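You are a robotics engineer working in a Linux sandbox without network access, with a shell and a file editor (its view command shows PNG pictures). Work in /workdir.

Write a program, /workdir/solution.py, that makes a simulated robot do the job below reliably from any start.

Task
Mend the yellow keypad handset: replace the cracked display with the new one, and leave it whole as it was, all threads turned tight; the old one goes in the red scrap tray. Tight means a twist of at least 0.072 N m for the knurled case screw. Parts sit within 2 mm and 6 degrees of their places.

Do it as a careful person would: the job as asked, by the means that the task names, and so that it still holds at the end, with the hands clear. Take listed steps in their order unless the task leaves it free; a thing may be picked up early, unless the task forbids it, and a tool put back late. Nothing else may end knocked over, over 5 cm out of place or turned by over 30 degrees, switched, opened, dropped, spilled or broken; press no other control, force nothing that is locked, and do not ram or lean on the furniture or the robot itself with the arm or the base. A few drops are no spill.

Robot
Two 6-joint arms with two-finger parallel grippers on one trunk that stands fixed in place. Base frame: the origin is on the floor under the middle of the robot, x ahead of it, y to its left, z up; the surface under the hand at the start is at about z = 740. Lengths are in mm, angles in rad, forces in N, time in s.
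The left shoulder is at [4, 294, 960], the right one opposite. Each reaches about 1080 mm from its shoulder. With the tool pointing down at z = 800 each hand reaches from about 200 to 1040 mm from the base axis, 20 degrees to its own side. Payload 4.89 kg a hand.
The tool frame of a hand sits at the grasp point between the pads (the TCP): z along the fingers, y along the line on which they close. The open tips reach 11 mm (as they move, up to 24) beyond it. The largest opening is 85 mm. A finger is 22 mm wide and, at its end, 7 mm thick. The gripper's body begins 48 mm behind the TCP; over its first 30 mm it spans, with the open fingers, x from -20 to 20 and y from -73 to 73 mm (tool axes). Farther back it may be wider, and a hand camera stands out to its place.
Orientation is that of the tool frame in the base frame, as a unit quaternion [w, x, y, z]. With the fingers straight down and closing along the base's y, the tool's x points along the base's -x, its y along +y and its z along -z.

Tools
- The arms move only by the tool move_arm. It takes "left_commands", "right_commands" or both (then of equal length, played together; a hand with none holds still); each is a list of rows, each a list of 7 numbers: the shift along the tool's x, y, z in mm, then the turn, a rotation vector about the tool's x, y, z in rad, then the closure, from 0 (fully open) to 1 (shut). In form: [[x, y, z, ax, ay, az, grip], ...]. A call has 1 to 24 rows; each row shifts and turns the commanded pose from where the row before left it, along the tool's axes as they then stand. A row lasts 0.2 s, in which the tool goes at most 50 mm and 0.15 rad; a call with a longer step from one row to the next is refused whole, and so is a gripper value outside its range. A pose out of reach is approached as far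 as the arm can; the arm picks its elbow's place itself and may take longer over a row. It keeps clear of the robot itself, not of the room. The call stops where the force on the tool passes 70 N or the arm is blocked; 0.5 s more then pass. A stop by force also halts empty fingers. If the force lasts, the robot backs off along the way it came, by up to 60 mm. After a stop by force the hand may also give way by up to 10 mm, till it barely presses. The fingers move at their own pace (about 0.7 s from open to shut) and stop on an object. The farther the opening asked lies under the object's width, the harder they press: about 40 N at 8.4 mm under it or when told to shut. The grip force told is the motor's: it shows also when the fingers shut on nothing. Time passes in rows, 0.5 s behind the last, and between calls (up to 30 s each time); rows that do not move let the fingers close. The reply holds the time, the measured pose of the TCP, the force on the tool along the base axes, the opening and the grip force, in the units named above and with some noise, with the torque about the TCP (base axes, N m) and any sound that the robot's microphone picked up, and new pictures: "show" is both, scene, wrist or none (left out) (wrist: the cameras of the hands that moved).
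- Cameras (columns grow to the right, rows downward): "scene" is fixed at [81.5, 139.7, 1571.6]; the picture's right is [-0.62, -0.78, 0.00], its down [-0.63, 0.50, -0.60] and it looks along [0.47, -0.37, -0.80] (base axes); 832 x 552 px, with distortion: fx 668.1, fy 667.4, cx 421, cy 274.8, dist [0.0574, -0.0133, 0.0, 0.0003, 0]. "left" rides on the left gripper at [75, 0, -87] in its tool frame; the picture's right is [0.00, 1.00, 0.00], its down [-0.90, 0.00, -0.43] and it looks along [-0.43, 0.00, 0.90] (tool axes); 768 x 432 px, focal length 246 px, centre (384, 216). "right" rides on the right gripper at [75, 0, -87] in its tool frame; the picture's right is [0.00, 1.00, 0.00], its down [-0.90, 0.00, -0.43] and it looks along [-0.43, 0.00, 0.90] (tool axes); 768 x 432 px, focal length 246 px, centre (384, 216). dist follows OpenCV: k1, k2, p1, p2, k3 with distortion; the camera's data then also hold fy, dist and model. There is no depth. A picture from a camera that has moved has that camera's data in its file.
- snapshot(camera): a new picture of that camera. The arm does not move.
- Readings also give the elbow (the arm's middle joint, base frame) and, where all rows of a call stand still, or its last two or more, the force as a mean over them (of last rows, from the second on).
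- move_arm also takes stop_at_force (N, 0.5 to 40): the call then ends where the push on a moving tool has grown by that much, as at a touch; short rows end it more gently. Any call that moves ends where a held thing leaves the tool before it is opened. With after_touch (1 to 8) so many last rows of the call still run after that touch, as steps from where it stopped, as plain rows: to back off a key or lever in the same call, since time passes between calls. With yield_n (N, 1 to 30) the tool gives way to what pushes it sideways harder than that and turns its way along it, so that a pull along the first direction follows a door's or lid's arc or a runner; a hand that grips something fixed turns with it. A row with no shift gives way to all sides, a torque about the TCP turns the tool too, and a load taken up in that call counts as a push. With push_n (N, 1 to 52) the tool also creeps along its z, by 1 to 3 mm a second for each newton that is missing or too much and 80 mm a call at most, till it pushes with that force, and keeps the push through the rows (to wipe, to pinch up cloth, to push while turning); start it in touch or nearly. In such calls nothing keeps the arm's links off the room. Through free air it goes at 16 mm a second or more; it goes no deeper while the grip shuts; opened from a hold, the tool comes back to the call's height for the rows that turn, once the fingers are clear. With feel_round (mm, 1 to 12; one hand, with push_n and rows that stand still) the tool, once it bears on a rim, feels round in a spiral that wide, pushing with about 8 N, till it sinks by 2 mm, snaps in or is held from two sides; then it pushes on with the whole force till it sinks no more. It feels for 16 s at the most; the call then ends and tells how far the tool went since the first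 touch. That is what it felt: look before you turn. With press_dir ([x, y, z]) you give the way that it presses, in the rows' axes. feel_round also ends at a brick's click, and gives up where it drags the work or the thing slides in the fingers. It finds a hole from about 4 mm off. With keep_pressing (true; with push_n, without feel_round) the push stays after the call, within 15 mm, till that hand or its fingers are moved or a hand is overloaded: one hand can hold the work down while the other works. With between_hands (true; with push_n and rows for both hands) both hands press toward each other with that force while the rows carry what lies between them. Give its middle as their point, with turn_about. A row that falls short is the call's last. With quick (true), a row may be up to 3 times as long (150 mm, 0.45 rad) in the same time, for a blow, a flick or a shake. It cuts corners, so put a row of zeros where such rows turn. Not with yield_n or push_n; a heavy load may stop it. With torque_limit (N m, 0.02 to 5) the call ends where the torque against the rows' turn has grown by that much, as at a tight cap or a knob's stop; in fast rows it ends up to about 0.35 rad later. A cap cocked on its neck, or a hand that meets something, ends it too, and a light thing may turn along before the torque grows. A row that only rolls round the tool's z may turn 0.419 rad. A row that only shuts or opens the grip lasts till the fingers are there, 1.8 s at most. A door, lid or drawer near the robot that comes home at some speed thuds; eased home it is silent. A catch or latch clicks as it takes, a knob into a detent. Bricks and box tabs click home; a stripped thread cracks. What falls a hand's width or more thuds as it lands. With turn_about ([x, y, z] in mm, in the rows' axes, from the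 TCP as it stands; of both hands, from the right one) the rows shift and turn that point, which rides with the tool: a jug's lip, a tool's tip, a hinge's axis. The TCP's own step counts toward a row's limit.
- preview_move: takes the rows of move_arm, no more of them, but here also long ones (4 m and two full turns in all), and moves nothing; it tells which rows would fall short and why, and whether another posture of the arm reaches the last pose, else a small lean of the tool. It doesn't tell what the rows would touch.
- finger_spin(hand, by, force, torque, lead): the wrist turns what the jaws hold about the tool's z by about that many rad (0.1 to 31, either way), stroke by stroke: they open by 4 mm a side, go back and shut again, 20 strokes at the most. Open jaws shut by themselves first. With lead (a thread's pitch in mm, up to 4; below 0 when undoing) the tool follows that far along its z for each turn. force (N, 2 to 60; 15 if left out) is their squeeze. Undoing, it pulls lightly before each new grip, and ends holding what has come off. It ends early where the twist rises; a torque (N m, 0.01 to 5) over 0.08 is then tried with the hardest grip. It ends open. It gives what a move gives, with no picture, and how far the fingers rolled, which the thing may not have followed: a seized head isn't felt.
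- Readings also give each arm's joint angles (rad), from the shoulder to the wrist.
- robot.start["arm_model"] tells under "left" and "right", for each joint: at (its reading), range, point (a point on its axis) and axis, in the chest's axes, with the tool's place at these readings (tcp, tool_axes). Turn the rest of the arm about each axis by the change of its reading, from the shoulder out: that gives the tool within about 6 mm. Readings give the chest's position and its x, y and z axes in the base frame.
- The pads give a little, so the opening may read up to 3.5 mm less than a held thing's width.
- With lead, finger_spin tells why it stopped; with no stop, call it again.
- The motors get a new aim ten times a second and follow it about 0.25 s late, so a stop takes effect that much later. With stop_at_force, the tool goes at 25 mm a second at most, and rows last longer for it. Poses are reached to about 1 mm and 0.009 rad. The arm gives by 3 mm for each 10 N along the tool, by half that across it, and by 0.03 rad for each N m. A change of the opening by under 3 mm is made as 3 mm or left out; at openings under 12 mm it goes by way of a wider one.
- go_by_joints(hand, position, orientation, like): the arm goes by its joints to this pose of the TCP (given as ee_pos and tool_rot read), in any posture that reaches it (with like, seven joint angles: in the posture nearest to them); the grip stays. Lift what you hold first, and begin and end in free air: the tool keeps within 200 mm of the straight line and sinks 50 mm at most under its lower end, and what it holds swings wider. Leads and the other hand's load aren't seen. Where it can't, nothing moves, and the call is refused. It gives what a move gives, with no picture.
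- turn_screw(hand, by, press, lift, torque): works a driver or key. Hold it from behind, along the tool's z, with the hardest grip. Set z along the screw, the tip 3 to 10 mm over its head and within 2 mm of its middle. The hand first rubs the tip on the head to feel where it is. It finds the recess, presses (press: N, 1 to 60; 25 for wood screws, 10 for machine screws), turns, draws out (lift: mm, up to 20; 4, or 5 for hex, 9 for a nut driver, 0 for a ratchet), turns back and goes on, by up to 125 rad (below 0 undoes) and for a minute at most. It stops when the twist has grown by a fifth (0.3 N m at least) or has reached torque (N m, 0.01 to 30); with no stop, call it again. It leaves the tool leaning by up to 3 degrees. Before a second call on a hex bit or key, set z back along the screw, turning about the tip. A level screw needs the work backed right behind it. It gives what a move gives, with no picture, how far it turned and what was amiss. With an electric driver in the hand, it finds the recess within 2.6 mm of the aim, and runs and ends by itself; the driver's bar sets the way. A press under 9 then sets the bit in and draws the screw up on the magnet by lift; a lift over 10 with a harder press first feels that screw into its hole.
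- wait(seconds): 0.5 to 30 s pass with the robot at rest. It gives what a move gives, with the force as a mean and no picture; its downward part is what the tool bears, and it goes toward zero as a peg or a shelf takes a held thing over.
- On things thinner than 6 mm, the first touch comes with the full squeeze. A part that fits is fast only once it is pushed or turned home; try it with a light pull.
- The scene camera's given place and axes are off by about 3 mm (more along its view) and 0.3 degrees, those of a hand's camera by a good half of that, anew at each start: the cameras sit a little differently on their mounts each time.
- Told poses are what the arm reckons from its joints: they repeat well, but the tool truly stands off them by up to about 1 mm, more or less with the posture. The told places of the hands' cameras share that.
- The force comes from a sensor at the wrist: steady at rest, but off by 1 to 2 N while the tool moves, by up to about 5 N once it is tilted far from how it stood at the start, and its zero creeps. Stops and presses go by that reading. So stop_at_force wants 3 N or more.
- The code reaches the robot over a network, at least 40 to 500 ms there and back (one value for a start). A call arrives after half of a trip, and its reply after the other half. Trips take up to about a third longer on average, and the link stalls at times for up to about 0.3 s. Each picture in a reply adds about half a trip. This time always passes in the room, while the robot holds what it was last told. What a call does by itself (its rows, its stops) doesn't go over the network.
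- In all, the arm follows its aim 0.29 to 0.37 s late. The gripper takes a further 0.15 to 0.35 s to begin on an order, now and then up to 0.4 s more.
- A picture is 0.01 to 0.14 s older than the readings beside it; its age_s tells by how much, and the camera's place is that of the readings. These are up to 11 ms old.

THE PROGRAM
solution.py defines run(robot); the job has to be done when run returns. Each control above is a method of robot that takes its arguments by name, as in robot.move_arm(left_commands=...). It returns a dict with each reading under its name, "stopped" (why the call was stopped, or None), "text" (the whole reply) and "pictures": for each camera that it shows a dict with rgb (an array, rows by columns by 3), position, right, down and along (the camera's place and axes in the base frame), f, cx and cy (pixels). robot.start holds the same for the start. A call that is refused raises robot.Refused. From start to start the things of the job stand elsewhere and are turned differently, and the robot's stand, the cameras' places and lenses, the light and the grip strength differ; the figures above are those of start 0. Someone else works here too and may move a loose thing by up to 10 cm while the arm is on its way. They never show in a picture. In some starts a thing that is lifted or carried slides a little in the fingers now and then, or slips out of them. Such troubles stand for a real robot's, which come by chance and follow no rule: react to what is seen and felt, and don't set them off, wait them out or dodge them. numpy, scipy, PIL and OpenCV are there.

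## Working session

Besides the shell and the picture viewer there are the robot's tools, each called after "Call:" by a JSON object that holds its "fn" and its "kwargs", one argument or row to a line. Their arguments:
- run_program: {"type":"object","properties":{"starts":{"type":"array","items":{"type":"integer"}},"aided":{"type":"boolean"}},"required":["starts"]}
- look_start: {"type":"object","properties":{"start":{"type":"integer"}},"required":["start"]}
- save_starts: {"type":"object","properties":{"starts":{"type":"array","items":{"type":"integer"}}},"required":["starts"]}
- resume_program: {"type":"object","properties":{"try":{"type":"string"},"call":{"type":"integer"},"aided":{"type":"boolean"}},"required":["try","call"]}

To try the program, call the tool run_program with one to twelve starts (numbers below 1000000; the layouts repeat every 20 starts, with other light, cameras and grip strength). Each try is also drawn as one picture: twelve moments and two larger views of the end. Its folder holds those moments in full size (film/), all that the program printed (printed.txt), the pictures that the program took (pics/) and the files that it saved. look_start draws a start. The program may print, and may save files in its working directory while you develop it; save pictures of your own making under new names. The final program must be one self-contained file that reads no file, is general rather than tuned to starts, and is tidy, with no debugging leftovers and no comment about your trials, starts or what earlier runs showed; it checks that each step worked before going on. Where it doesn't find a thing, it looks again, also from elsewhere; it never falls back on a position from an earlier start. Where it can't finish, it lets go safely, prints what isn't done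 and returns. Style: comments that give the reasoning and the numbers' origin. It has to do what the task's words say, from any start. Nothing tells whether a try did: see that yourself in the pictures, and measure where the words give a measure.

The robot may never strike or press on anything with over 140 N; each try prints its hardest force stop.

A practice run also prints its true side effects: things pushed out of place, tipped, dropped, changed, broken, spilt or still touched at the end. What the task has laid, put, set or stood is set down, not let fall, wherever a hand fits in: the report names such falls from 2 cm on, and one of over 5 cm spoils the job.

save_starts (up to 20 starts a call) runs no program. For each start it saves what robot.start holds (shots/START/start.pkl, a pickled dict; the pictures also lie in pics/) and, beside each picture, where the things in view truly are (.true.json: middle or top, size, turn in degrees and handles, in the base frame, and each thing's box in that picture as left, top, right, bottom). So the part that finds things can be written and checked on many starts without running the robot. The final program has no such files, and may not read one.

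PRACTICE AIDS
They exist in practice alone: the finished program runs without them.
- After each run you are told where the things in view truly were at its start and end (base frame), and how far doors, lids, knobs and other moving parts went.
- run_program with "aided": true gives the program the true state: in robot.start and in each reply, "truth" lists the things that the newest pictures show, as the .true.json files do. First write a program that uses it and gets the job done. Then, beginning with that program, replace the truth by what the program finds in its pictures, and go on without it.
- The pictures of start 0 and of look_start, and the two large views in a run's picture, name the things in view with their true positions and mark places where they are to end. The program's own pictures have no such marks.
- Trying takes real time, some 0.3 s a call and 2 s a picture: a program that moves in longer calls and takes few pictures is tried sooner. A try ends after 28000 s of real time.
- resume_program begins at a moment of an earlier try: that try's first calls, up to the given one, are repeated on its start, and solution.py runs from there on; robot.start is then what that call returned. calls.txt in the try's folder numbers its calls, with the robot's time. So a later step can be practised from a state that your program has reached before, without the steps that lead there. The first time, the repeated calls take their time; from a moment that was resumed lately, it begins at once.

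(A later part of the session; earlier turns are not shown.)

View /tmp/m0.png

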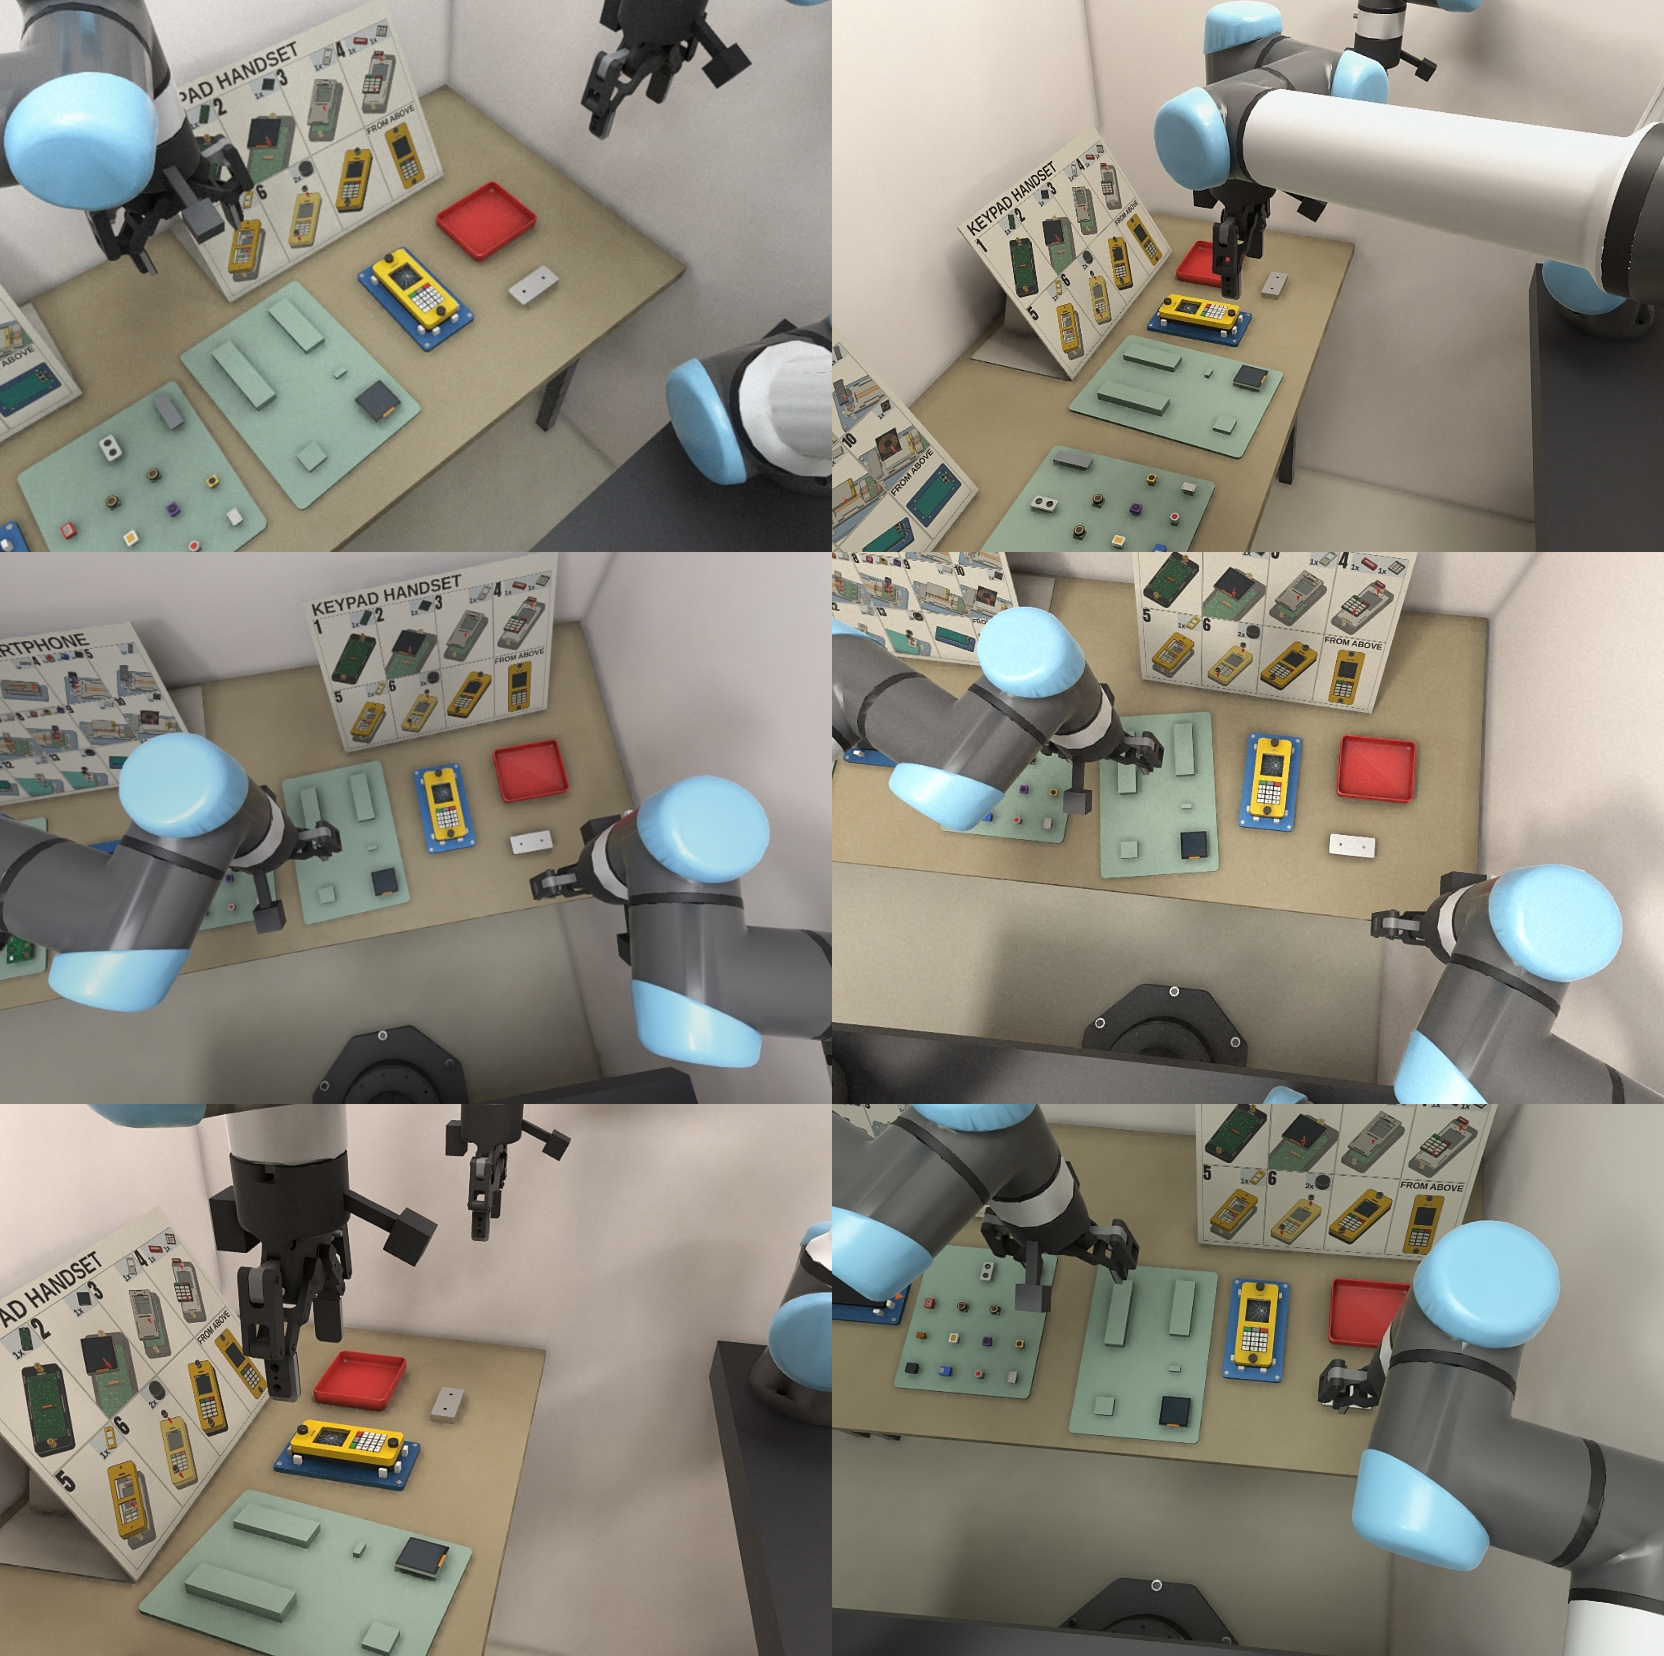

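```bash
mkdir -p /workdir/dev; cd /workdir; cat > dev/base.py <<'EOF'
import numpy as np, cv2, pickle, os, time
from scipy.spatial.transform import Rotation as Rot

def quat_R(q):
    return Rot.from_quat([q[1], q[2], q[3], q[0]]).as_matrix()

def down(yaw=0.0, pitch=0.0, roll=0.0):
    R0 = np.diag([-1.0, 1.0, -1.0])
    return Rot.from_euler('z', yaw).as_matrix() @ R0 @ Rot.from_euler('y', pitch).as_matrix() @ Rot.from_euler('x', roll).as_matrix()

class Arm:
    def __init__(s, robot, side):
        s.robot, s.side = robot, side
        s.take(robot.start)
        s.grip = 0.0 if s.width > 83 else 1 - s.width / 85
    def take(s, r):
        s.r = r
        s.p = np.array(r[s.side + '_ee_pos'], float)
        s.R = quat_R(r[s.side + '_tool_rot'])
        s.F = np.array(r[s.side + '_force'], float)
        s.T = np.array(r[s.side + '_ft_torque'], float)
        s.width = r[s.side + '_width']
        return r
    def rows(s, p, R, step=40., turn=0.14):
        p = np.array(p, float)
        rv = Rot.from_matrix(s.R.T @ R).as_rotvec()
        n = int(max(1, np.ceil(np.linalg.norm(p - s.p) / step), np.ceil(np.linalg.norm(rv) / turn)))
        out = []; Rc = s.R
        for i in range(n):
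            out.append(list(Rc.T @ (p - s.p) / n) + list(rv / n) + [s.grip])
            Rc = Rc @ Rot.from_rotvec(rv / n).as_matrix()
        return [[float(v) for v in r] for r in out]
    def send(s, rows, **kw):
        kw.setdefault('show', 'none')
        return s.take(s.robot.move_arm(**{s.side + '_commands': rows}, **kw))
    def go(s, p, R=None, step=40., still=1, **kw):
        R = s.R if R is None else R
        rows = s.rows(p, R, step) + [[0,0,0,0,0,0,s.grip]] * still
        for i in range(0, len(rows), 24):
            r = s.send(rows[i:i+24], **kw)
            if r['stopped']: print('STOP', r['stopped']); break
        return r
    def jaws(s, w):
        s.grip = float(np.clip(1 - w / 85, 0, 1))
        return s.send([[0,0,0,0,0,0,s.grip]])
    def snap(s):
        return s.robot.snapshot(camera=s.side)['pictures'][s.side]
    def st(s, tag=''):
        e = Rot.from_matrix(s.R @ down().T).as_rotvec()
        print(f"{tag} t={s.r['time_s']} p={s.p} rot={np.round(e,4)} F={s.F} T={s.T} w={s.width} ff={s.r[s.side+'_finger_force']} stop={s.r['stopped']}")
EOF
cat > dev/e1.py <<'EOF'
def run(robot):
    print(os.getcwd(), os.listdir('.'), os.path.exists('/workdir/dev'))
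    L, A = Arm(robot, 'left'), Arm(robot, 'right')
    H = np.array([535., -210, 770])
    L.go(L.p + [-100, 200, 0]); L.st('left')
    def cam_at(c, R):
        return np.array(c) - R @ np.array([75, 0, -87.])
    # leaflet
    for y in (-150, -260, -370):
        R = down(0, -0.35)
        A.go([600, y, 930], R); A.st('leaf'); A.snap()
    for c, R in [([H[0], H[1], 960], down(0, 0.444)), ([H[0], H[1], 900], down(0, 0.444)), ([H[0]-75, H[1], 900], down(0, 0)),
                 ([H[0], H[1]-75, 900], down(np.pi/2, 0)), ([H[0], H[1]+75, 900], down(-np.pi/2, 0)),
                 ([428-40, -62, 880], down(0, 0)), ([524, 3, 950], down(0, 0.444)), ([435-40, -360, 880], down(0, 0))]:
        A.go(cam_at(c, R) + [0,0,30], R)
        r = A.go(cam_at(c, R), R); A.st('view'); print(cam_at(c,R)); A.snap()
    print(r['text'])
    print(r.keys())
EOF
cat dev/base.py dev/e1.py > solution.py
```

```text
(no output)
```

Call:
{"fn": "run_program", "kwargs": {
  "starts": [0],
  "aided": true
}}

```text
start 0: the program ran to its end; ended at 42 s after 31 calls; force stops 0; side effects: none; picture: runs/002_start0/film.png
truly, at the start (base frame, mm): new display middle [428.0, -62.0, 754.0], turned -87.0 degrees; display retainer middle [535.0, -210.0, 765.0], turned -90.0 degrees; keypad middle [507.0, -210.0, 771.0], turned -90.0 degrees; yellow front cover middle [535.0, -210.0, 768.0], turned -90.0 degrees; knurled case screw middle [474.0, -210.0, 774.0], turned -90.0 degrees; knurled case screw middle [596.0, -210.0, 774.0], turned -90.0 degrees; cracked display middle [555.0, -210.0, 764.0], turned -90.0 degrees; red scrap tray top [575.0, -390.0, 744.0], turned -90.0 degrees; spares board middle [524.0, 3.0, 749.0], turned -87.0 degrees; module bracket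 middle [590.0, 159.0, 754.0], turned -90.0 degrees; zoom camera middle [470.0, 159.0, 754.0], turned -90.0 degrees; lens ring middle [525.0, 211.0, 754.0], turned -90.0 degrees; screw block middle [435.0, -360.0, 746.0], turned -90.0 degrees; processor shield middle [415.0, 159.0, 754.0], turned -90.0 degrees; wide camera middle [470.0, 211.0, 754.0], turned -90.0 degrees; camera bezel middle [590.0, 237.0, 754.0], turned -90.0 degrees
truly, at the end (base frame, mm): new display middle [428.0, -62.0, 754.0], turned -87.0 degrees; display retainer middle [535.0, -210.0, 765.0], turned -90.0 degrees; keypad middle [507.0, -210.0, 771.0], turned -90.0 degrees; yellow front cover middle [535.0, -210.0, 768.0], turned -90.0 degrees; knurled case screw middle [474.0, -210.0, 774.0], turned -90.0 degrees; knurled case screw middle [596.0, -210.0, 774.0], turned -90.0 degrees; cracked display middle [555.0, -210.0, 764.0], turned -90.0 degrees; red scrap tray top [575.0, -390.0, 744.0], turned -90.0 degrees; screw block middle [435.0, -360.0, 746.0], turned -90.0 degrees; red scrap tray middle [575.0, -390.0, 751.0], turned -90.0 degrees; handset body middle [535.0, -210.0, 762.0], turned -90.0 degrees; sim holder middle [470.0, 263.0, 754.0], turned -90.0 degrees; charging port module middle [415.0, 263.0, 755.0], turned -90.0 degrees; wide camera middle [470.0, 211.0, 754.0], turned -90.0 degrees; vibration motor middle [415.0, 211.0, 755.0], turned -90.0 degrees; radio shield middle [470.0, 315.0, 754.0], turned -90.0 degrees
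 F=[0.  0.4 0.3] T=[-0.01  0.04 -0.04] w=85.1 ff=0.0 stop=None
view t=12.1 p=[ 565.5 -210.   849.2] rot=[-0.002   0.4434  0.    ] F=[0.2 0.  0.5] T=[-0.05 -0.03  0.03] w=85.1 ff=0.1 stop=None
[ 565.35676065 -210.          849.21883245]
view t=14.6 p=[ 565.2 -210.4  789.7] rot=[0.004  0.4434 0.002 ] F=[ 0.  -0.1  0.2] T=[-0.04 -0.04  0.02] w=85.1 ff=0.0 stop=None
[ 565.35676065 -210.          789.21883245]
view t=17.7 p=[ 535.1 -209.8  813.2] rot=[ 0.002 -0.002  0.008] F=[0.1 0.5 0.1] T=[-0.07  0.01  0.  ] w=85.1 ff=0.1 stop=None
[ 535. -210.  813.]
view t=22.4 p=[ 534.8 -210.6  812.5] rot=[-0.0022  0.0044  1.5708] F=[ 0.  -0.3 -0.1] T=[0.05 0.01 0.01] w=85.1 ff=0.1 stop=None
[ 535. -210.  813.]
view t=29.3 p=[ 534.4 -210.5  812.7] rot=[ 0.     -0.0067 -1.568 ] F=[ 0.1  0.3 -0.1] T=[-0.04  0.01  0.01] w=85.1 ff=0.1 stop=None
[ 535. -210.  813.]
view t=33.9 p=[463.5 -62.4 792.5] rot=[-0.004 -0.002  0.   ] F=[ 0.1 -0.3  0.3] T=[0.04 0.   0.01] w=85.1 ff=0.2 stop=None
[463. -62. 793.]
view t=37.0 p=[555.2   3.1 838.1] rot=[ 0.      0.4458 -0.0061] F=[0.4 0.3 0.6] T=[-0.08 -0.01  0.06] w=85.1 ff=0.0 stop=None
[554.35676065   3.         839.21883245]
view t=41.3 p=[ 470.  -359.8  793.5] rot=[-0.004  0.002  0.006] F=[0.3 0.3 0.7] T=[-0.05  0.03  0.01] w=85.1 ff=0.0 stop=None
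[ 470. -360.  793.]
time_s: 41.3
left_ee_pos: [458.1, 251.6, 1056.8]
left_tool_rot: [0.0, 0.0, 1.0, 0.0]
left_force: [-0.5, 0.0, -0.5]
left_ft_torque: [0.01, -0.04, 0.01]
left_width: 85.1
left_finger_force: 0.1
left_joint angles: [0.086, -0.171, 0.0, 1.948, 1.777, 1.571, 0.086]
left_elbow: [-13.0, 418.9, 1378.9]
right_ee_pos: [470.0, -359.8, 793.5]
right_tool_rot: [-0.001, -0.003, 1.0, -0.002]
right_force: [0.3, 0.3, 0.7]
right_ft_torque: [-0.05, 0.03, 0.01]
right_width: 85.1
right_finger_force: 0.0
right_joint angles: [-0.182, 0.227, 0.0, 2.388, 2.615, 1.574, -0.187]
right_elbow: [155.0, -430.0, 1374.0]
right joints allow a turn about the tool's z of: [3.142, -2.793]
chest position: [-0.1, 0.1, 959.9]
chest axes: [[1.0, 0.0, 0.0001], [0.0, 1.0, -0.0001], [-0.0001, 0.0001, 1.0]]
dict_keys(['stopped', 'text', 'time_s', 'left_ee_pos', 'left_tool_rot', 'left_force', 'left_ft_torque', 'left_width', 'left_finger_force', 'left_joint angles', 'left_elbow', 'right_ee_pos', 'right_tool_rot', 'right_force', 'right_ft_torque', 'right_width', 'right_finger_force', 'right_joint angles', 'right_elbow', "right joints allow a turn about the tool's z of", 'chest position', 'chest axes', 'truth', 'pictures'])
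```

```bash
cd /workdir; ls -R runs/002_start0 | head -80; head -8 runs/002_start0/printed.txt; cat runs/002_start0/calls.txt | head -20
```

```text
runs/002_start0:
calls.txt
film
film.png
pics
printed.txt
solution.py

runs/002_start0/film:
00_0s.png
01_5s.png
02_5s.png
03_11s.png
04_17s.png
05_22s.png
06_22s.png
07_28s.png
08_34s.png
09_40s.png
10_40s.png
11_42s.png

runs/002_start0/pics:
000_left.json
000_left.png
000_right.json
000_right.png
000_scene.json
000_scene.png
004_right.json
004_right.png
006_right.json
006_right.png
008_right.json
008_right.png
012_right.json
012_right.png
015_right.json
015_right.png
019_right.json
019_right.png
023_right.json
023_right.png
027_right.json
027_right.png
031_right.json
031_right.png
034_right.json
034_right.png
038_right.json
038_right.png
/workdir/runs/002_start0 ['.link', 'solution.py', 'printed.txt', 'pics'] True
left t=2.1 p=[ 458.2  251.4 1056.8] rot=[-0.002 -0.002  0.   ] F=[ 0.3 -0.2 -0.3] T=[0.03 0.06 0.  ] w=85.1 ff=0.1 stop=None
leaf t=5.1 p=[ 599.7 -150.3  930.3] rot=[ 0.002  -0.3517 -0.002 ] F=[ 0.  -0.1 -0.3] T=[ 0.04 -0.01  0.  ] w=85.1 ff=0.0 stop=None
leaf t=6.8 p=[ 600.4 -260.3  929.9] rot=[-0.004  -0.3497  0.    ] F=[ 0.3  0.8 -0.4] T=[-0.07  0.04 -0.06] w=85.1 ff=0.1 stop=None
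leaf t=8.6 p=[ 600.5 -370.   929.9] rot=[ 0.002  -0.3497  0.    ] F=[0.  0.4 0.3] T=[-0.01  0.04 -0.04] w=85.1 ff=0.0 stop=None
view t=12.1 p=[ 565.5 -210.   849.2] rot=[-0.002   0.4434  0.    ] F=[0.2 0.  0.5] T=[-0.05 -0.03  0.03] w=85.1 ff=0.1 stop=None
[ 565.35676065 -210.          849.21883245]
view t=14.6 p=[ 565.2 -210.4  789.7] rot=[0.004  0.4434 0.002 ] F=[ 0.  -0.1  0.2] T=[-0.04 -0.04  0.02] w=85.1 ff=0.0 stop=None
1 2.1 s move_arm
2 5.1 s move_arm
3 5.2 s snapshot
4 6.8 s move_arm
5 7.0 s snapshot
6 8.6 s move_arm
7 8.7 s snapshot
8 10.9 s move_arm
9 12.1 s move_arm
10 12.2 s snapshot
11 13.5 s move_arm
12 14.6 s move_arm
13 14.7 s snapshot
14 16.5 s move_arm
15 17.7 s move_arm
16 17.8 s snapshot
17 21.2 s move_arm
18 22.4 s move_arm
19 22.5 s snapshot
20 28.1 s move_arm
```

View /workdir/runs/002_start0/film.png

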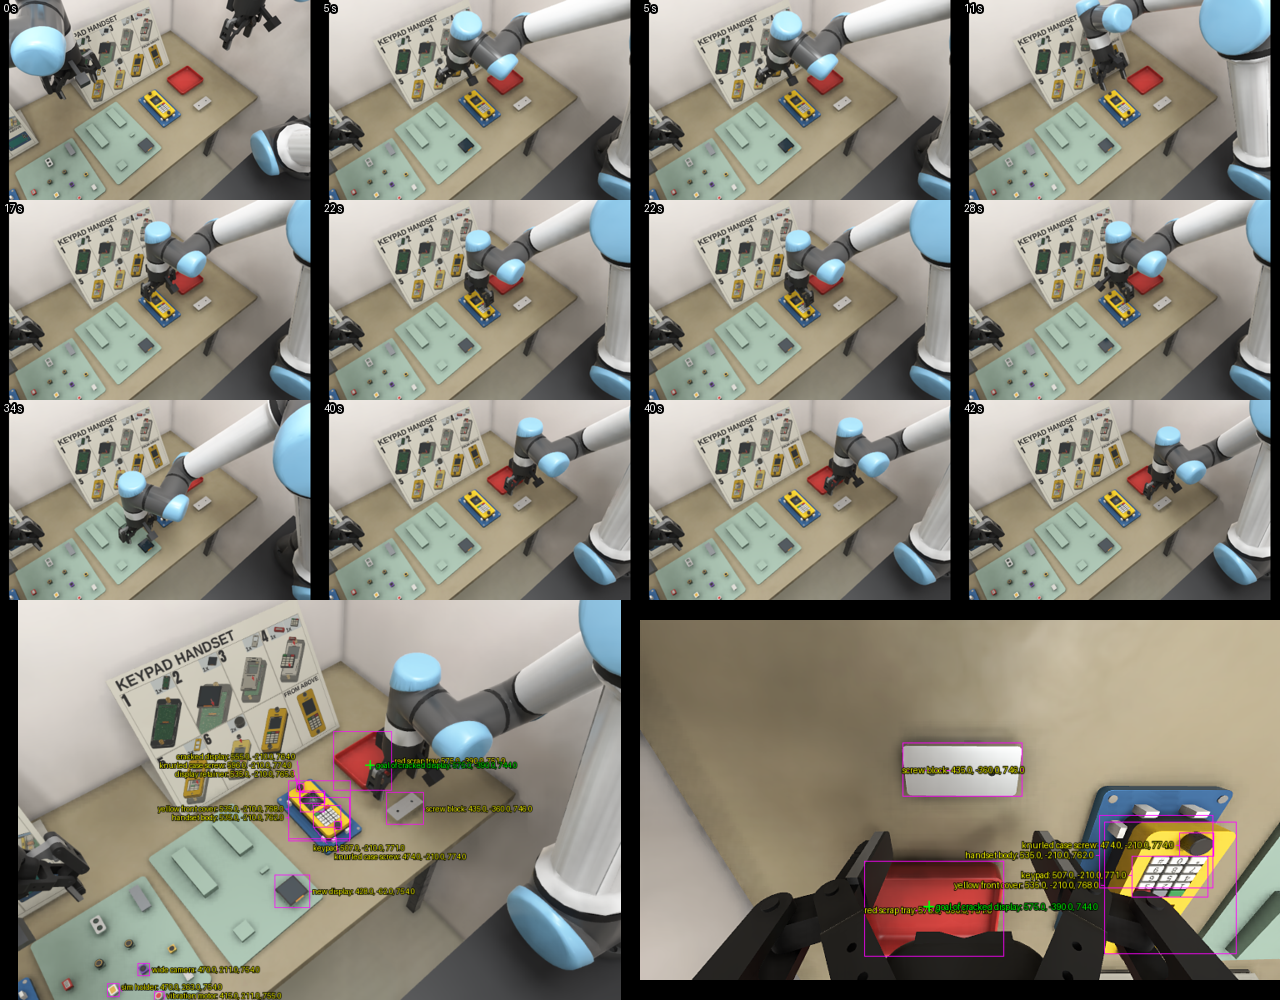

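```bash
cd /workdir; cat > dev/mont.py <<'EOF'
import sys
from PIL import Image, ImageDraw
def mont(files, out, cols=2, scale=1.0, crop=None, rot=0):
    ims=[]
    for f in files:
        im=Image.open(f).convert('RGB')
        if crop: im=im.crop(crop)
        if rot: im=im.rotate(rot,expand=True)
        im=im.resize((int(im.width*scale),int(im.height*scale)),Image.LANCZOS)
        ImageDraw.Draw(im).text((4,4),'/'.join(f.split('/')[-3:]),fill=(0,255,255))
        ims.append(im)
    w=max(i.width for i in ims);h=max(i.height for i in ims)
    W=Image.new('RGB',(w*cols,h*((len(ims)+cols-1)//cols)))
    for i,im in enumerate(ims): W.paste(im,((i%cols)*w,(i//cols)*h))
    W.save(out)
if __name__=='__main__':
    import argparse
    a=argparse.ArgumentParser();a.add_argument('files',nargs='+');a.add_argument('-o',default='/tmp/m.png');a.add_argument('-c',type=int,default=2);a.add_argument('-s',type=float,default=1);a.add_argument('-k',type=lambda s:tuple(map(int,s.split(','))));a.add_argument('-r',type=int,default=0)
    x=a.parse_args();mont(x.files,x.o,x.c,x.s,x.k,x.r)
EOF
P=runs/002_start0/pics; python3 dev/mont.py $P/006_right.png -o /tmp/a.png -c 1 -s 2.2 -r 180;  python3 dev/mont.py $P/0{12,15,19,23,27,31,34,38}_right.png -o /tmp/b.png -c 2
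```

```text
(no output)
```

View /tmp/a.png

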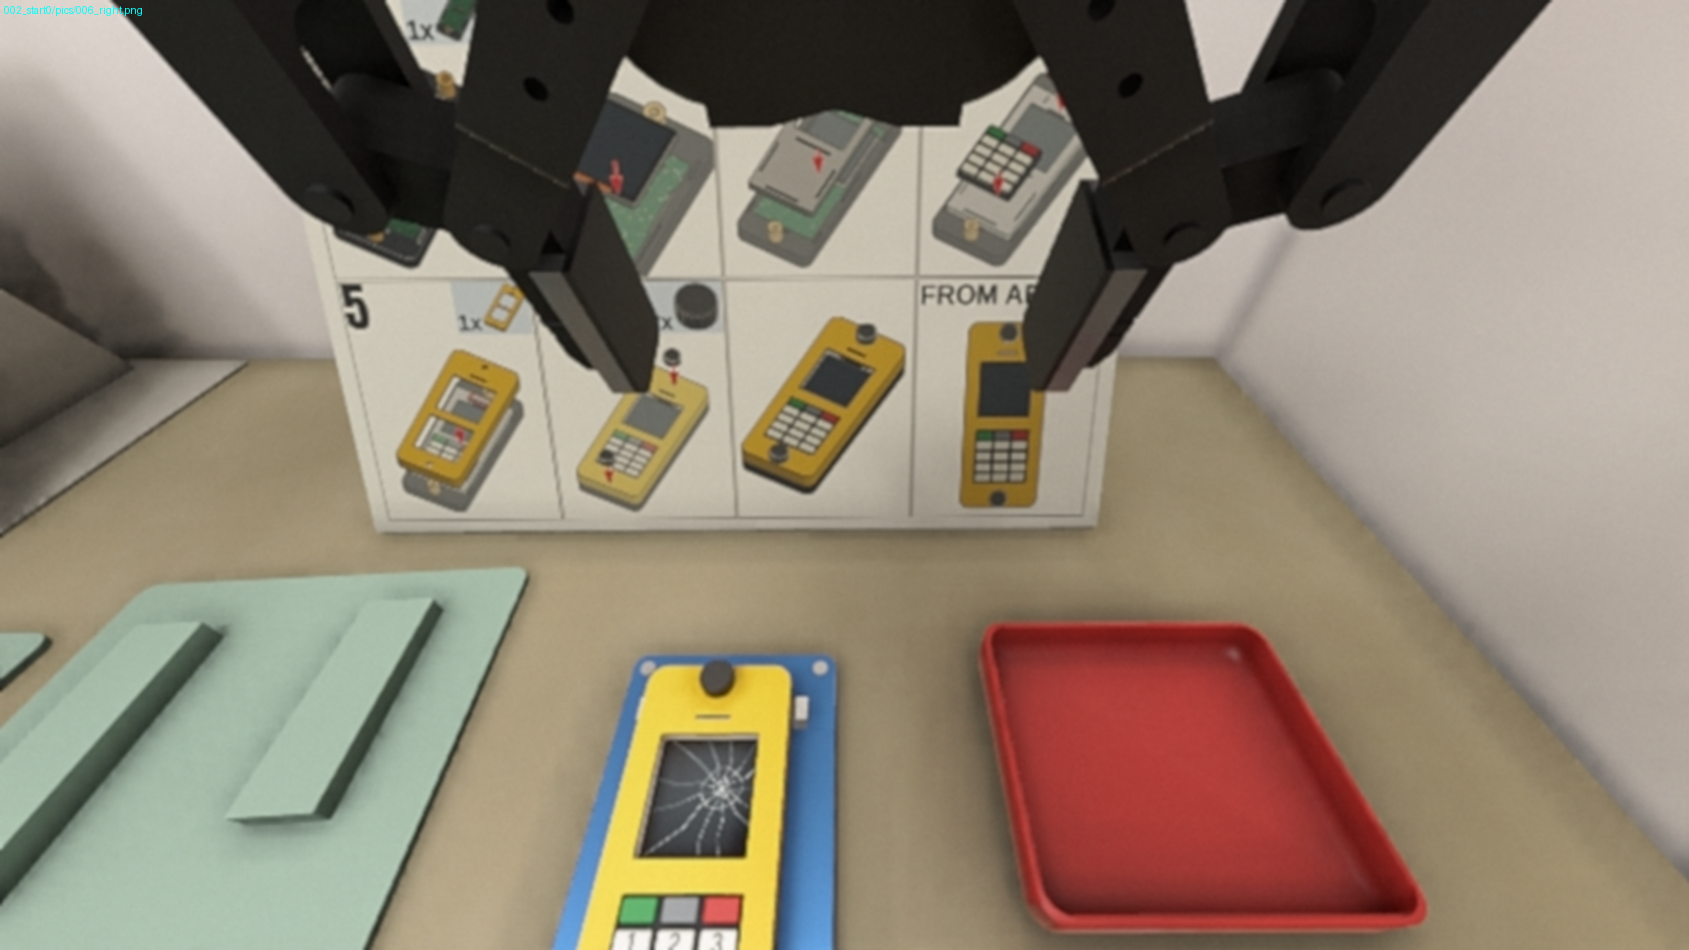

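View /tmp/b.png

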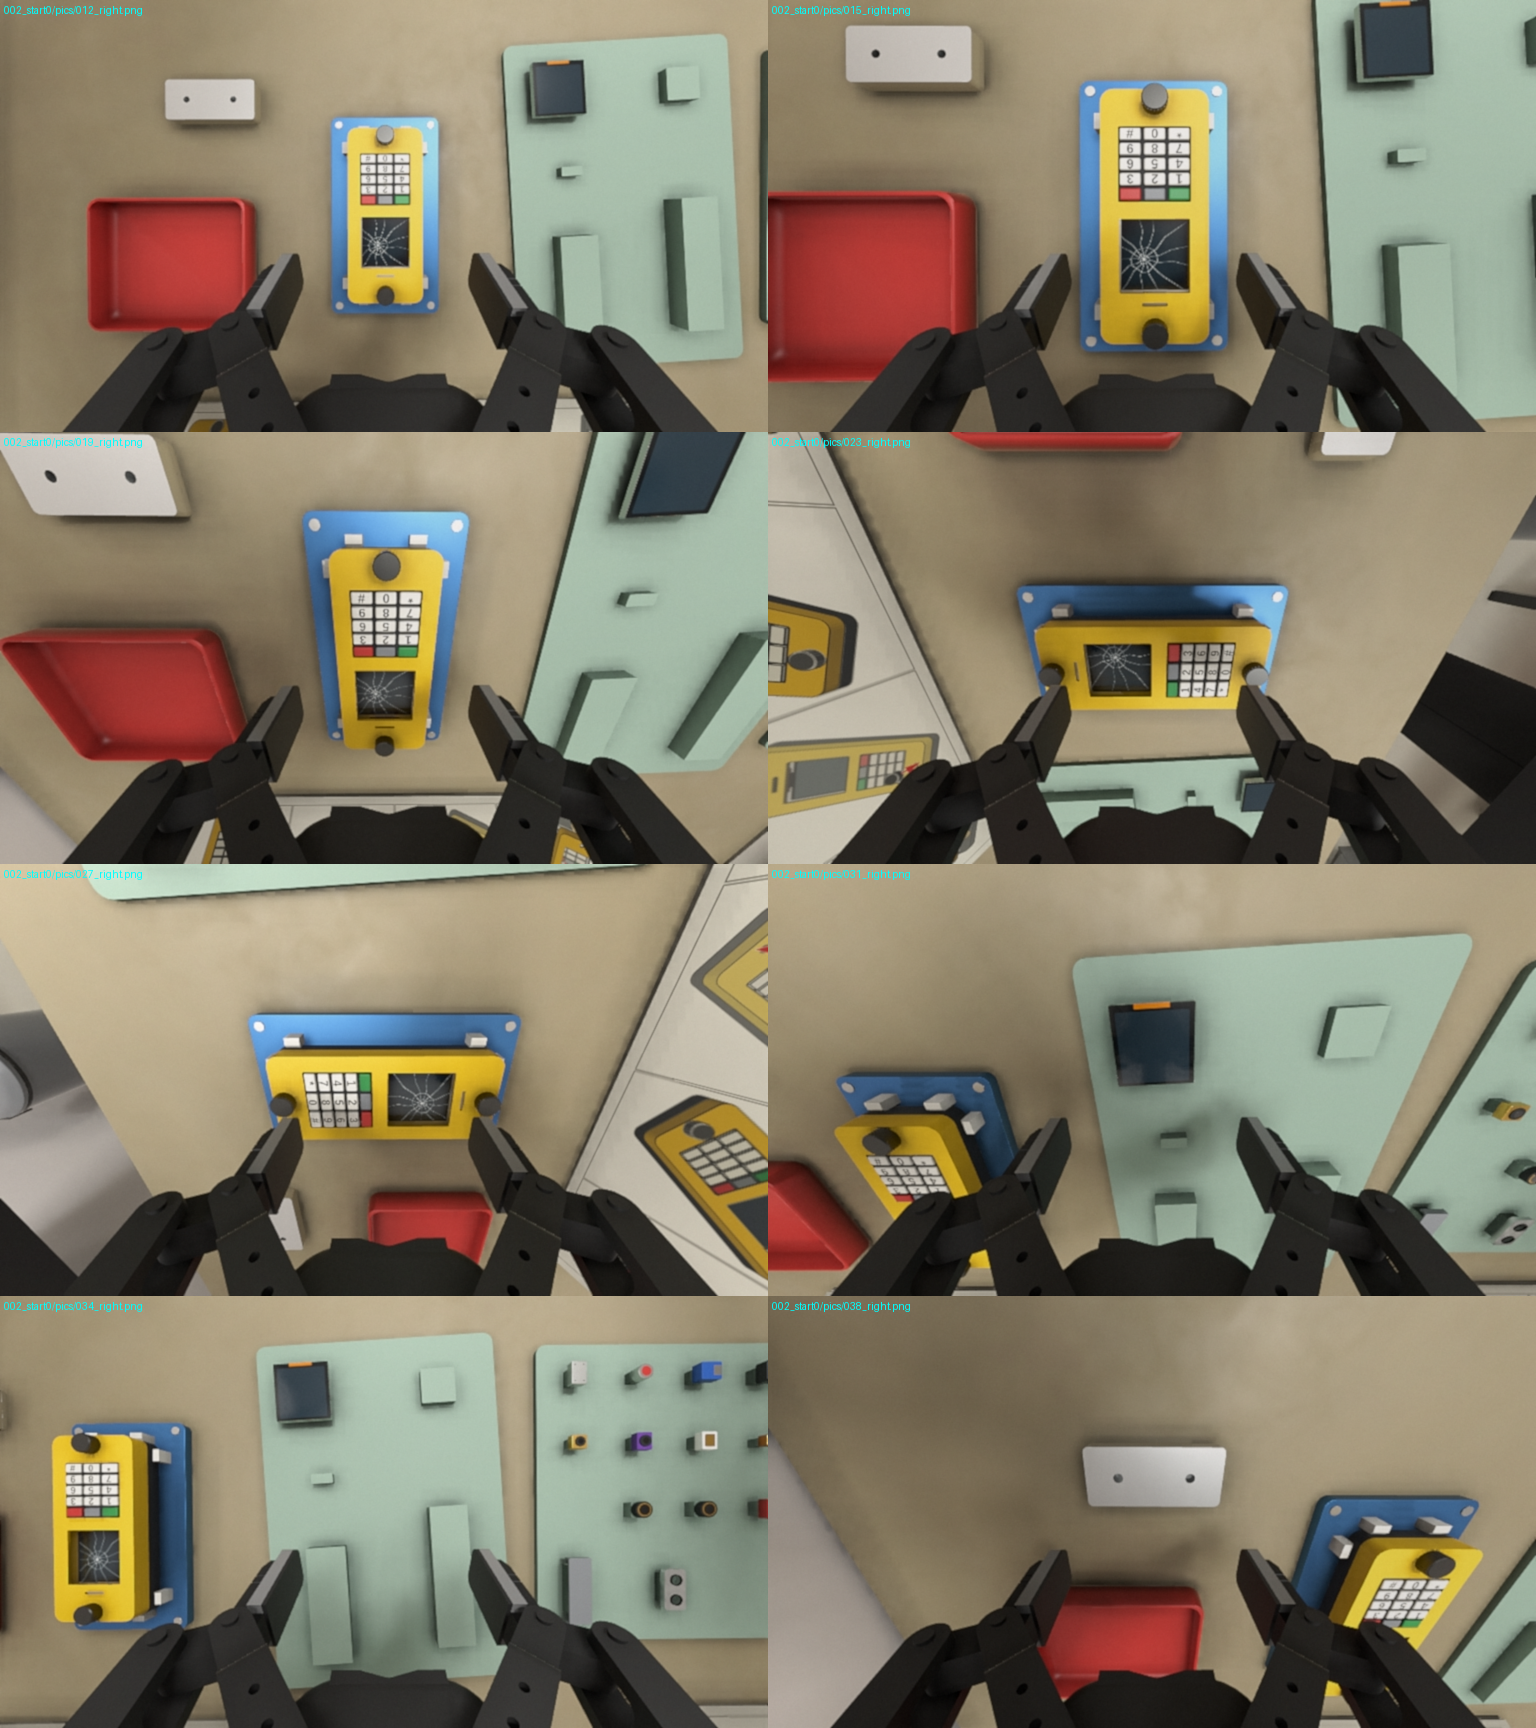

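```bash
cd /workdir; cat > dev/e2.py <<'EOF'
def run(robot):
    L, A = Arm(robot, 'left'), Arm(robot, 'right')
    L.go(L.p + [-100, 200, 0]); L.st('left')
    for y in (-150, -230, -310):
        R = down(0, -0.6)
        A.go([640, y, 1010], R); A.st('leaf'); A.snap()
    A.go([440, -290, 850], down())
    for w in (85, 70, 58, 50, 42, 30, 20, 14, 6, 0):
        A.go([440, -285, 775], down())
        A.jaws(w); A.snap()
        A.st('jaws')
        r = A.send([[0,0,2,0,0,0,A.grip]]*18, stop_at_force=3)
        A.st('touch %d' % w)
        r = A.take(robot.wait(seconds=0.5)); A.st('  wait')
    print(r['text'])
    A.go([440, -285, 800], down())
EOF
cat dev/base.py dev/e2.py > solution.py
```

```text
(no output)
```

Call:
{"fn": "run_program", "kwargs": {
  "starts": [0],
  "aided": true
}}

```text
start 0: the program ran to its end; ended at 70 s after 59 calls; force stops 0; side effects: none; picture: runs/003_start0/film.png
truly, at the start (base frame, mm): new display middle [428.0, -62.0, 754.0], turned -87.0 degrees; display retainer middle [535.0, -210.0, 765.0], turned -90.0 degrees; keypad middle [507.0, -210.0, 771.0], turned -90.0 degrees; yellow front cover middle [535.0, -210.0, 768.0], turned -90.0 degrees; knurled case screw middle [474.0, -210.0, 774.0], turned -90.0 degrees; knurled case screw middle [596.0, -210.0, 774.0], turned -90.0 degrees; cracked display middle [555.0, -210.0, 764.0], turned -90.0 degrees; red scrap tray top [575.0, -390.0, 744.0], turned -90.0 degrees; spares board middle [524.0, 3.0, 749.0], turned -87.0 degrees; module bracket middle [590.0, 159.0, 754.0], turned -90.0 degrees; zoom camera middle [470.0, 159.0, 754.0], turned -90.0 degrees; lens ring middle [525.0, 211.0, 754.0], turned -90.0 degrees; screw block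 middle [435.0, -360.0, 746.0], turned -90.0 degrees; processor shield middle [415.0, 159.0, 754.0], turned -90.0 degrees; wide camera middle [470.0, 211.0, 754.0], turned -90.0 degrees; camera bezel middle [590.0, 237.0, 754.0], turned -90.0 degrees
truly, at the end (base frame, mm): new display middle [428.0, -62.0, 754.0], turned -87.0 degrees; display retainer middle [535.0, -210.0, 765.0], turned -90.0 degrees; keypad middle [507.0, -210.0, 771.0], turned -90.0 degrees; yellow front cover middle [535.0, -210.0, 768.0], turned -90.0 degrees; knurled case screw middle [474.0, -210.0, 774.0], turned -90.0 degrees; knurled case screw middle [596.0, -210.0, 774.0], turned -90.0 degrees; cracked display middle [555.0, -210.0, 764.0], turned -90.0 degrees; red scrap tray top [575.0, -390.0, 744.0], turned -90.0 degrees; screw block middle [435.0, -360.0, 746.0], turned -90.0 degrees; handset body middle [535.0, -210.0, 762.0], turned -90.0 degrees; red scrap tray middle [575.0, -390.0, 751.0], turned -90.0 degrees; sim holder middle [470.0, 263.0, 754.0], turned -90.0 degrees; charging port module middle [415.0, 263.0, 755.0], turned -90.0 degrees; wide camera middle [470.0, 211.0, 754.0], turned -90.0 degrees; vibration motor middle [415.0, 211.0, 755.0], turned -90.0 degrees; radio shield middle [470.0, 315.0, 754.0], turned -90.0 degrees
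.5 p=[ 439.9 -284.7  764. ] rot=[-0.002  0.004  0.006] F=[ 0.3  0.4 -0.2] T=[-0.05  0.03  0.02] w=20.4 ff=0.1 stop=None
jaws t=54.0 p=[ 439.7 -285.   774.4] rot=[ 0.    -0.008 -0.002] F=[ 0.3  0.  -0.3] T=[0.   0.03 0.  ] w=14.3 ff=0.0 stop=None
touch 14 t=56.3 p=[ 440.5 -284.8  764.3] rot=[ 0.    -0.008 -0.002] F=[0.6 0.2 1.1] T=[-0.01  0.05  0.01] w=14.3 ff=0.0 stop=stopped in row 8 (right hand): the force on the tool changed by as much as was asked; the commanded pose now lies on the row's line, as far along as the tool got
  wait t=57.5 p=[ 440.4 -284.8  764.3] rot=[ 0.    -0.008 -0.002] F=[0.1 0.4 0.5] T=[-0.06  0.02  0.01] w=14.3 ff=0.0 stop=None
jaws t=59.9 p=[ 439.5 -285.9  775. ] rot=[-0.002  0.004 -0.002] F=[ 0.2  0.6 -0.7] T=[-0.08  0.01 -0.01] w=6.7 ff=0.0 stop=None
touch 6 t=62.3 p=[ 439.3 -285.9  764. ] rot=[-0.002  0.004 -0.002] F=[ 0.5 -0.2  0.4] T=[0.03 0.06 0.02] w=6.7 ff=0.2 stop=stopped in row 7 (right hand): the force on the tool changed by as much as was asked; the commanded pose now lies on the row's line, as far along as the tool got
  wait t=63.4 p=[ 439.3 -285.9  764. ] rot=[-0.002  0.004 -0.002] F=[0.  0.1 0.8] T=[-0.02  0.01  0.02] w=6.7 ff=0.1 stop=None
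jaws t=65.7 p=[ 440.3 -285.2  775.5] rot=[ 0.006 -0.002 -0.002] F=[ 0.2  0.1 -0.2] T=[-0.02  0.02 -0.01] w=0.0 ff=31.9 stop=None
touch 0 t=68.1 p=[ 440.  -285.   763.6] rot=[ 0.006 -0.002 -0.002] F=[0.5 0.3 0.1] T=[-0.04  0.07  0.02] w=0.0 ff=32.0 stop=stopped in row 8 (right hand): the force on the tool changed by as much as was asked; the commanded pose now lies on the row's line, as far along as the tool got
  wait t=69.2 p=[ 440.  -285.   763.6] rot=[ 0.006 -0.002 -0.002] F=[0.1 0.4 0.4] T=[-0.05  0.02  0.02] w=0.0 ff=31.9 stop=None
time_s: 69.2
left_ee_pos: [458.1, 251.5, 1056.8]
left_tool_rot: [0.0, 0.0, 1.0, 0.0]
left_force: [-0.3, 0.0, -0.7]
left_mean force: [-0.35, 0.0, -0.25]
left_ft_torque: [0.02, -0.02, 0.0]
left_width: 85.1
left_finger_force: 0.0
left_joint angles: [0.086, -0.173, 0.0, 1.948, 1.777, 1.571, 0.086]
left_elbow: [-13.0, 418.9, 1378.9]
right_ee_pos: [440.0, -285.0, 763.6]
right_tool_rot: [0.001, 0.001, 1.0, 0.003]
right_force: [0.1, 0.4, 0.4]
right_mean force: [0.38, 0.38, 0.45]
right_ft_torque: [-0.05, 0.02, 0.02]
right_width: 0.0
right_finger_force: 31.9
right_joint angles: [0.0, 0.3, 0.0, 2.438, 2.738, 1.566, 0.002]
right_elbow: [185.0, -413.1, 1366.1]
chest position: [-0.0, -0.0, 959.9]
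chest axes: [[1.0, 0.0, 0.0], [0.0, 1.0, 0.0], [0.0, 0.0, 1.0]]
```

```bash
cd /workdir; grep -E "^(touch|jaws)" runs/003_start0/printed.txt | cut -c1-140; ls runs/003_start0/pics/*.png; P=runs/003_start0/pics; python3 dev/mont.py $P/004_right.png $P/008_right.png -o /tmp/a.png -c 1 -s 2.2 -r 180 -k 0,0,768,330
```

```text
jaws t=12.9 p=[ 440.2 -284.3  774.7] rot=[ 0.004 -0.002 -0.002] F=[ 0.3 -0.5  0.3] T=[0.06 0.04 0.01] w=85.1 ff=0.0 stop=None
touch 85 t=15.5 p=[ 440.3 -284.3  762.6] rot=[ 0.002  0.    -0.002] F=[0.6 0.5 0.7] T=[-0.06  0.08  0.02] w=85.1 ff=0.4 stop=stopped in row 
jaws t=19.1 p=[ 439.6 -284.8  775.3] rot=[-0.004  0.004 -0.002] F=[ 0.3 -0.1 -0.7] T=[ 0.01  0.04 -0.01] w=70.3 ff=0.1 stop=None
touch 70 t=21.1 p=[ 439.6 -284.8  767.7] rot=[-0.006  0.004 -0.002] F=[0.6 0.6 0.8] T=[-0.09  0.07  0.01] w=70.3 ff=0.3 stop=stopped in row 
jaws t=24.7 p=[ 440.7 -285.3  775.1] rot=[0.008 0.006 0.006] F=[-0.2 -0.4 -0.5] T=[ 0.05 -0.03 -0.01] w=58.5 ff=0.1 stop=None
touch 58 t=26.9 p=[ 440.2 -285.6  767.1] rot=[0.008 0.006 0.006] F=[ 0.6 -0.1  1.1] T=[-0.01  0.09  0.01] w=58.5 ff=0.0 stop=stopped in row 
jaws t=30.5 p=[ 439.6 -285.2  774.4] rot=[-0.002 -0.008 -0.002] F=[ 0.4  0.5 -0.3] T=[-0.07  0.05  0.  ] w=50.4 ff=0.1 stop=None
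touch 50 t=32.3 p=[ 439.7 -285.1  768.7] rot=[ 0.    -0.008 -0.002] F=[0.4 0.1 0.4] T=[-0.01  0.04  0.  ] w=50.4 ff=0.0 stop=stopped in row 
jaws t=36.1 p=[ 440.  -284.8  775.1] rot=[-0.002  0.004 -0.002] F=[ 0.4  0.4 -0.4] T=[-0.06  0.05 -0.01] w=42.3 ff=0.0 stop=None
touch 42 t=38.7 p=[ 440.  -284.5  762.1] rot=[-0.002  0.004 -0.002] F=[0.4 0.  0.1] T=[-0.01  0.05  0.01] w=42.3 ff=0.1 stop=stopped in row 
jaws t=42.1 p=[ 440.2 -285.   774.7] rot=[ 0.006 -0.002 -0.002] F=[0.1 0.1 0.2] T=[-0.02  0.    0.  ] w=30.5 ff=0.3 stop=None
touch 30 t=44.6 p=[ 440.1 -285.   763.6] rot=[ 0.004  0.    -0.002] F=[0.2 0.5 0.5] T=[-0.07  0.01  0.02] w=30.5 ff=0.0 stop=stopped in row 
jaws t=48.0 p=[ 440.  -285.   774.6] rot=[-0.002  0.004  0.006] F=[ 0.   0.3 -0.4] T=[-0.05 -0.01 -0.01] w=20.4 ff=0.0 stop=None
touch 20 t=50.3 p=[ 439.8 -284.7  764. ] rot=[-0.002  0.004  0.006] F=[ 0.   0.2 -0.5] T=[-0.02 -0.01  0.02] w=20.4 ff=0.0 stop=stopped in r
jaws t=54.0 p=[ 439.7 -285.   774.4] rot=[ 0.    -0.008 -0.002] F=[ 0.3  0.  -0.3] T=[0.   0.03 0.  ] w=14.3 ff=0.0 stop=None
touch 14 t=56.3 p=[ 440.5 -284.8  764.3] rot=[ 0.    -0.008 -0.002] F=[0.6 0.2 1.1] T=[-0.01  0.05  0.01] w=14.3 ff=0.0 stop=stopped in row 
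jaws t=59.9 p=[ 439.5 -285.9  775. ] rot=[-0.002  0.004 -0.002] F=[ 0.2  0.6 -0.7] T=[-0.08  0.01 -0.01] w=6.7 ff=0.0 stop=None
touch 6 t=62.3 p=[ 439.3 -285.9  764. ] rot=[-0.002  0.004 -0.002] F=[ 0.5 -0.2  0.4] T=[0.03 0.06 0.02] w=6.7 ff=0.2 stop=stopped in row 7 
jaws t=65.7 p=[ 440.3 -285.2  775.5] rot=[ 0.006 -0.002 -0.002] F=[ 0.2  0.1 -0.2] T=[-0.02  0.02 -0.01] w=0.0 ff=31.9 stop=None
touch 0 t=68.1 p=[ 440.  -285.   763.6] rot=[ 0.006 -0.002 -0.002] F=[0.5 0.3 0.1] T=[-0.04  0.07  0.02] w=0.0 ff=32.0 stop=stopped in row 8
runs/003_start0/pics/000_left.png
runs/003_start0/pics/000_right.png
runs/003_start0/pics/000_scene.png
runs/003_start0/pics/004_right.png
runs/003_start0/pics/006_right.png
runs/003_start0/pics/008_right.png
runs/003_start0/pics/013_right.png
runs/003_start0/pics/019_right.png
runs/003_start0/pics/025_right.png
runs/003_start0/pics/031_right.png
runs/003_start0/pics/037_right.png
runs/003_start0/pics/043_right.png
runs/003_start0/pics/049_right.png
runs/003_start0/pics/055_right.png
runs/003_start0/pics/061_right.png
runs/003_start0/pics/067_right.png
```

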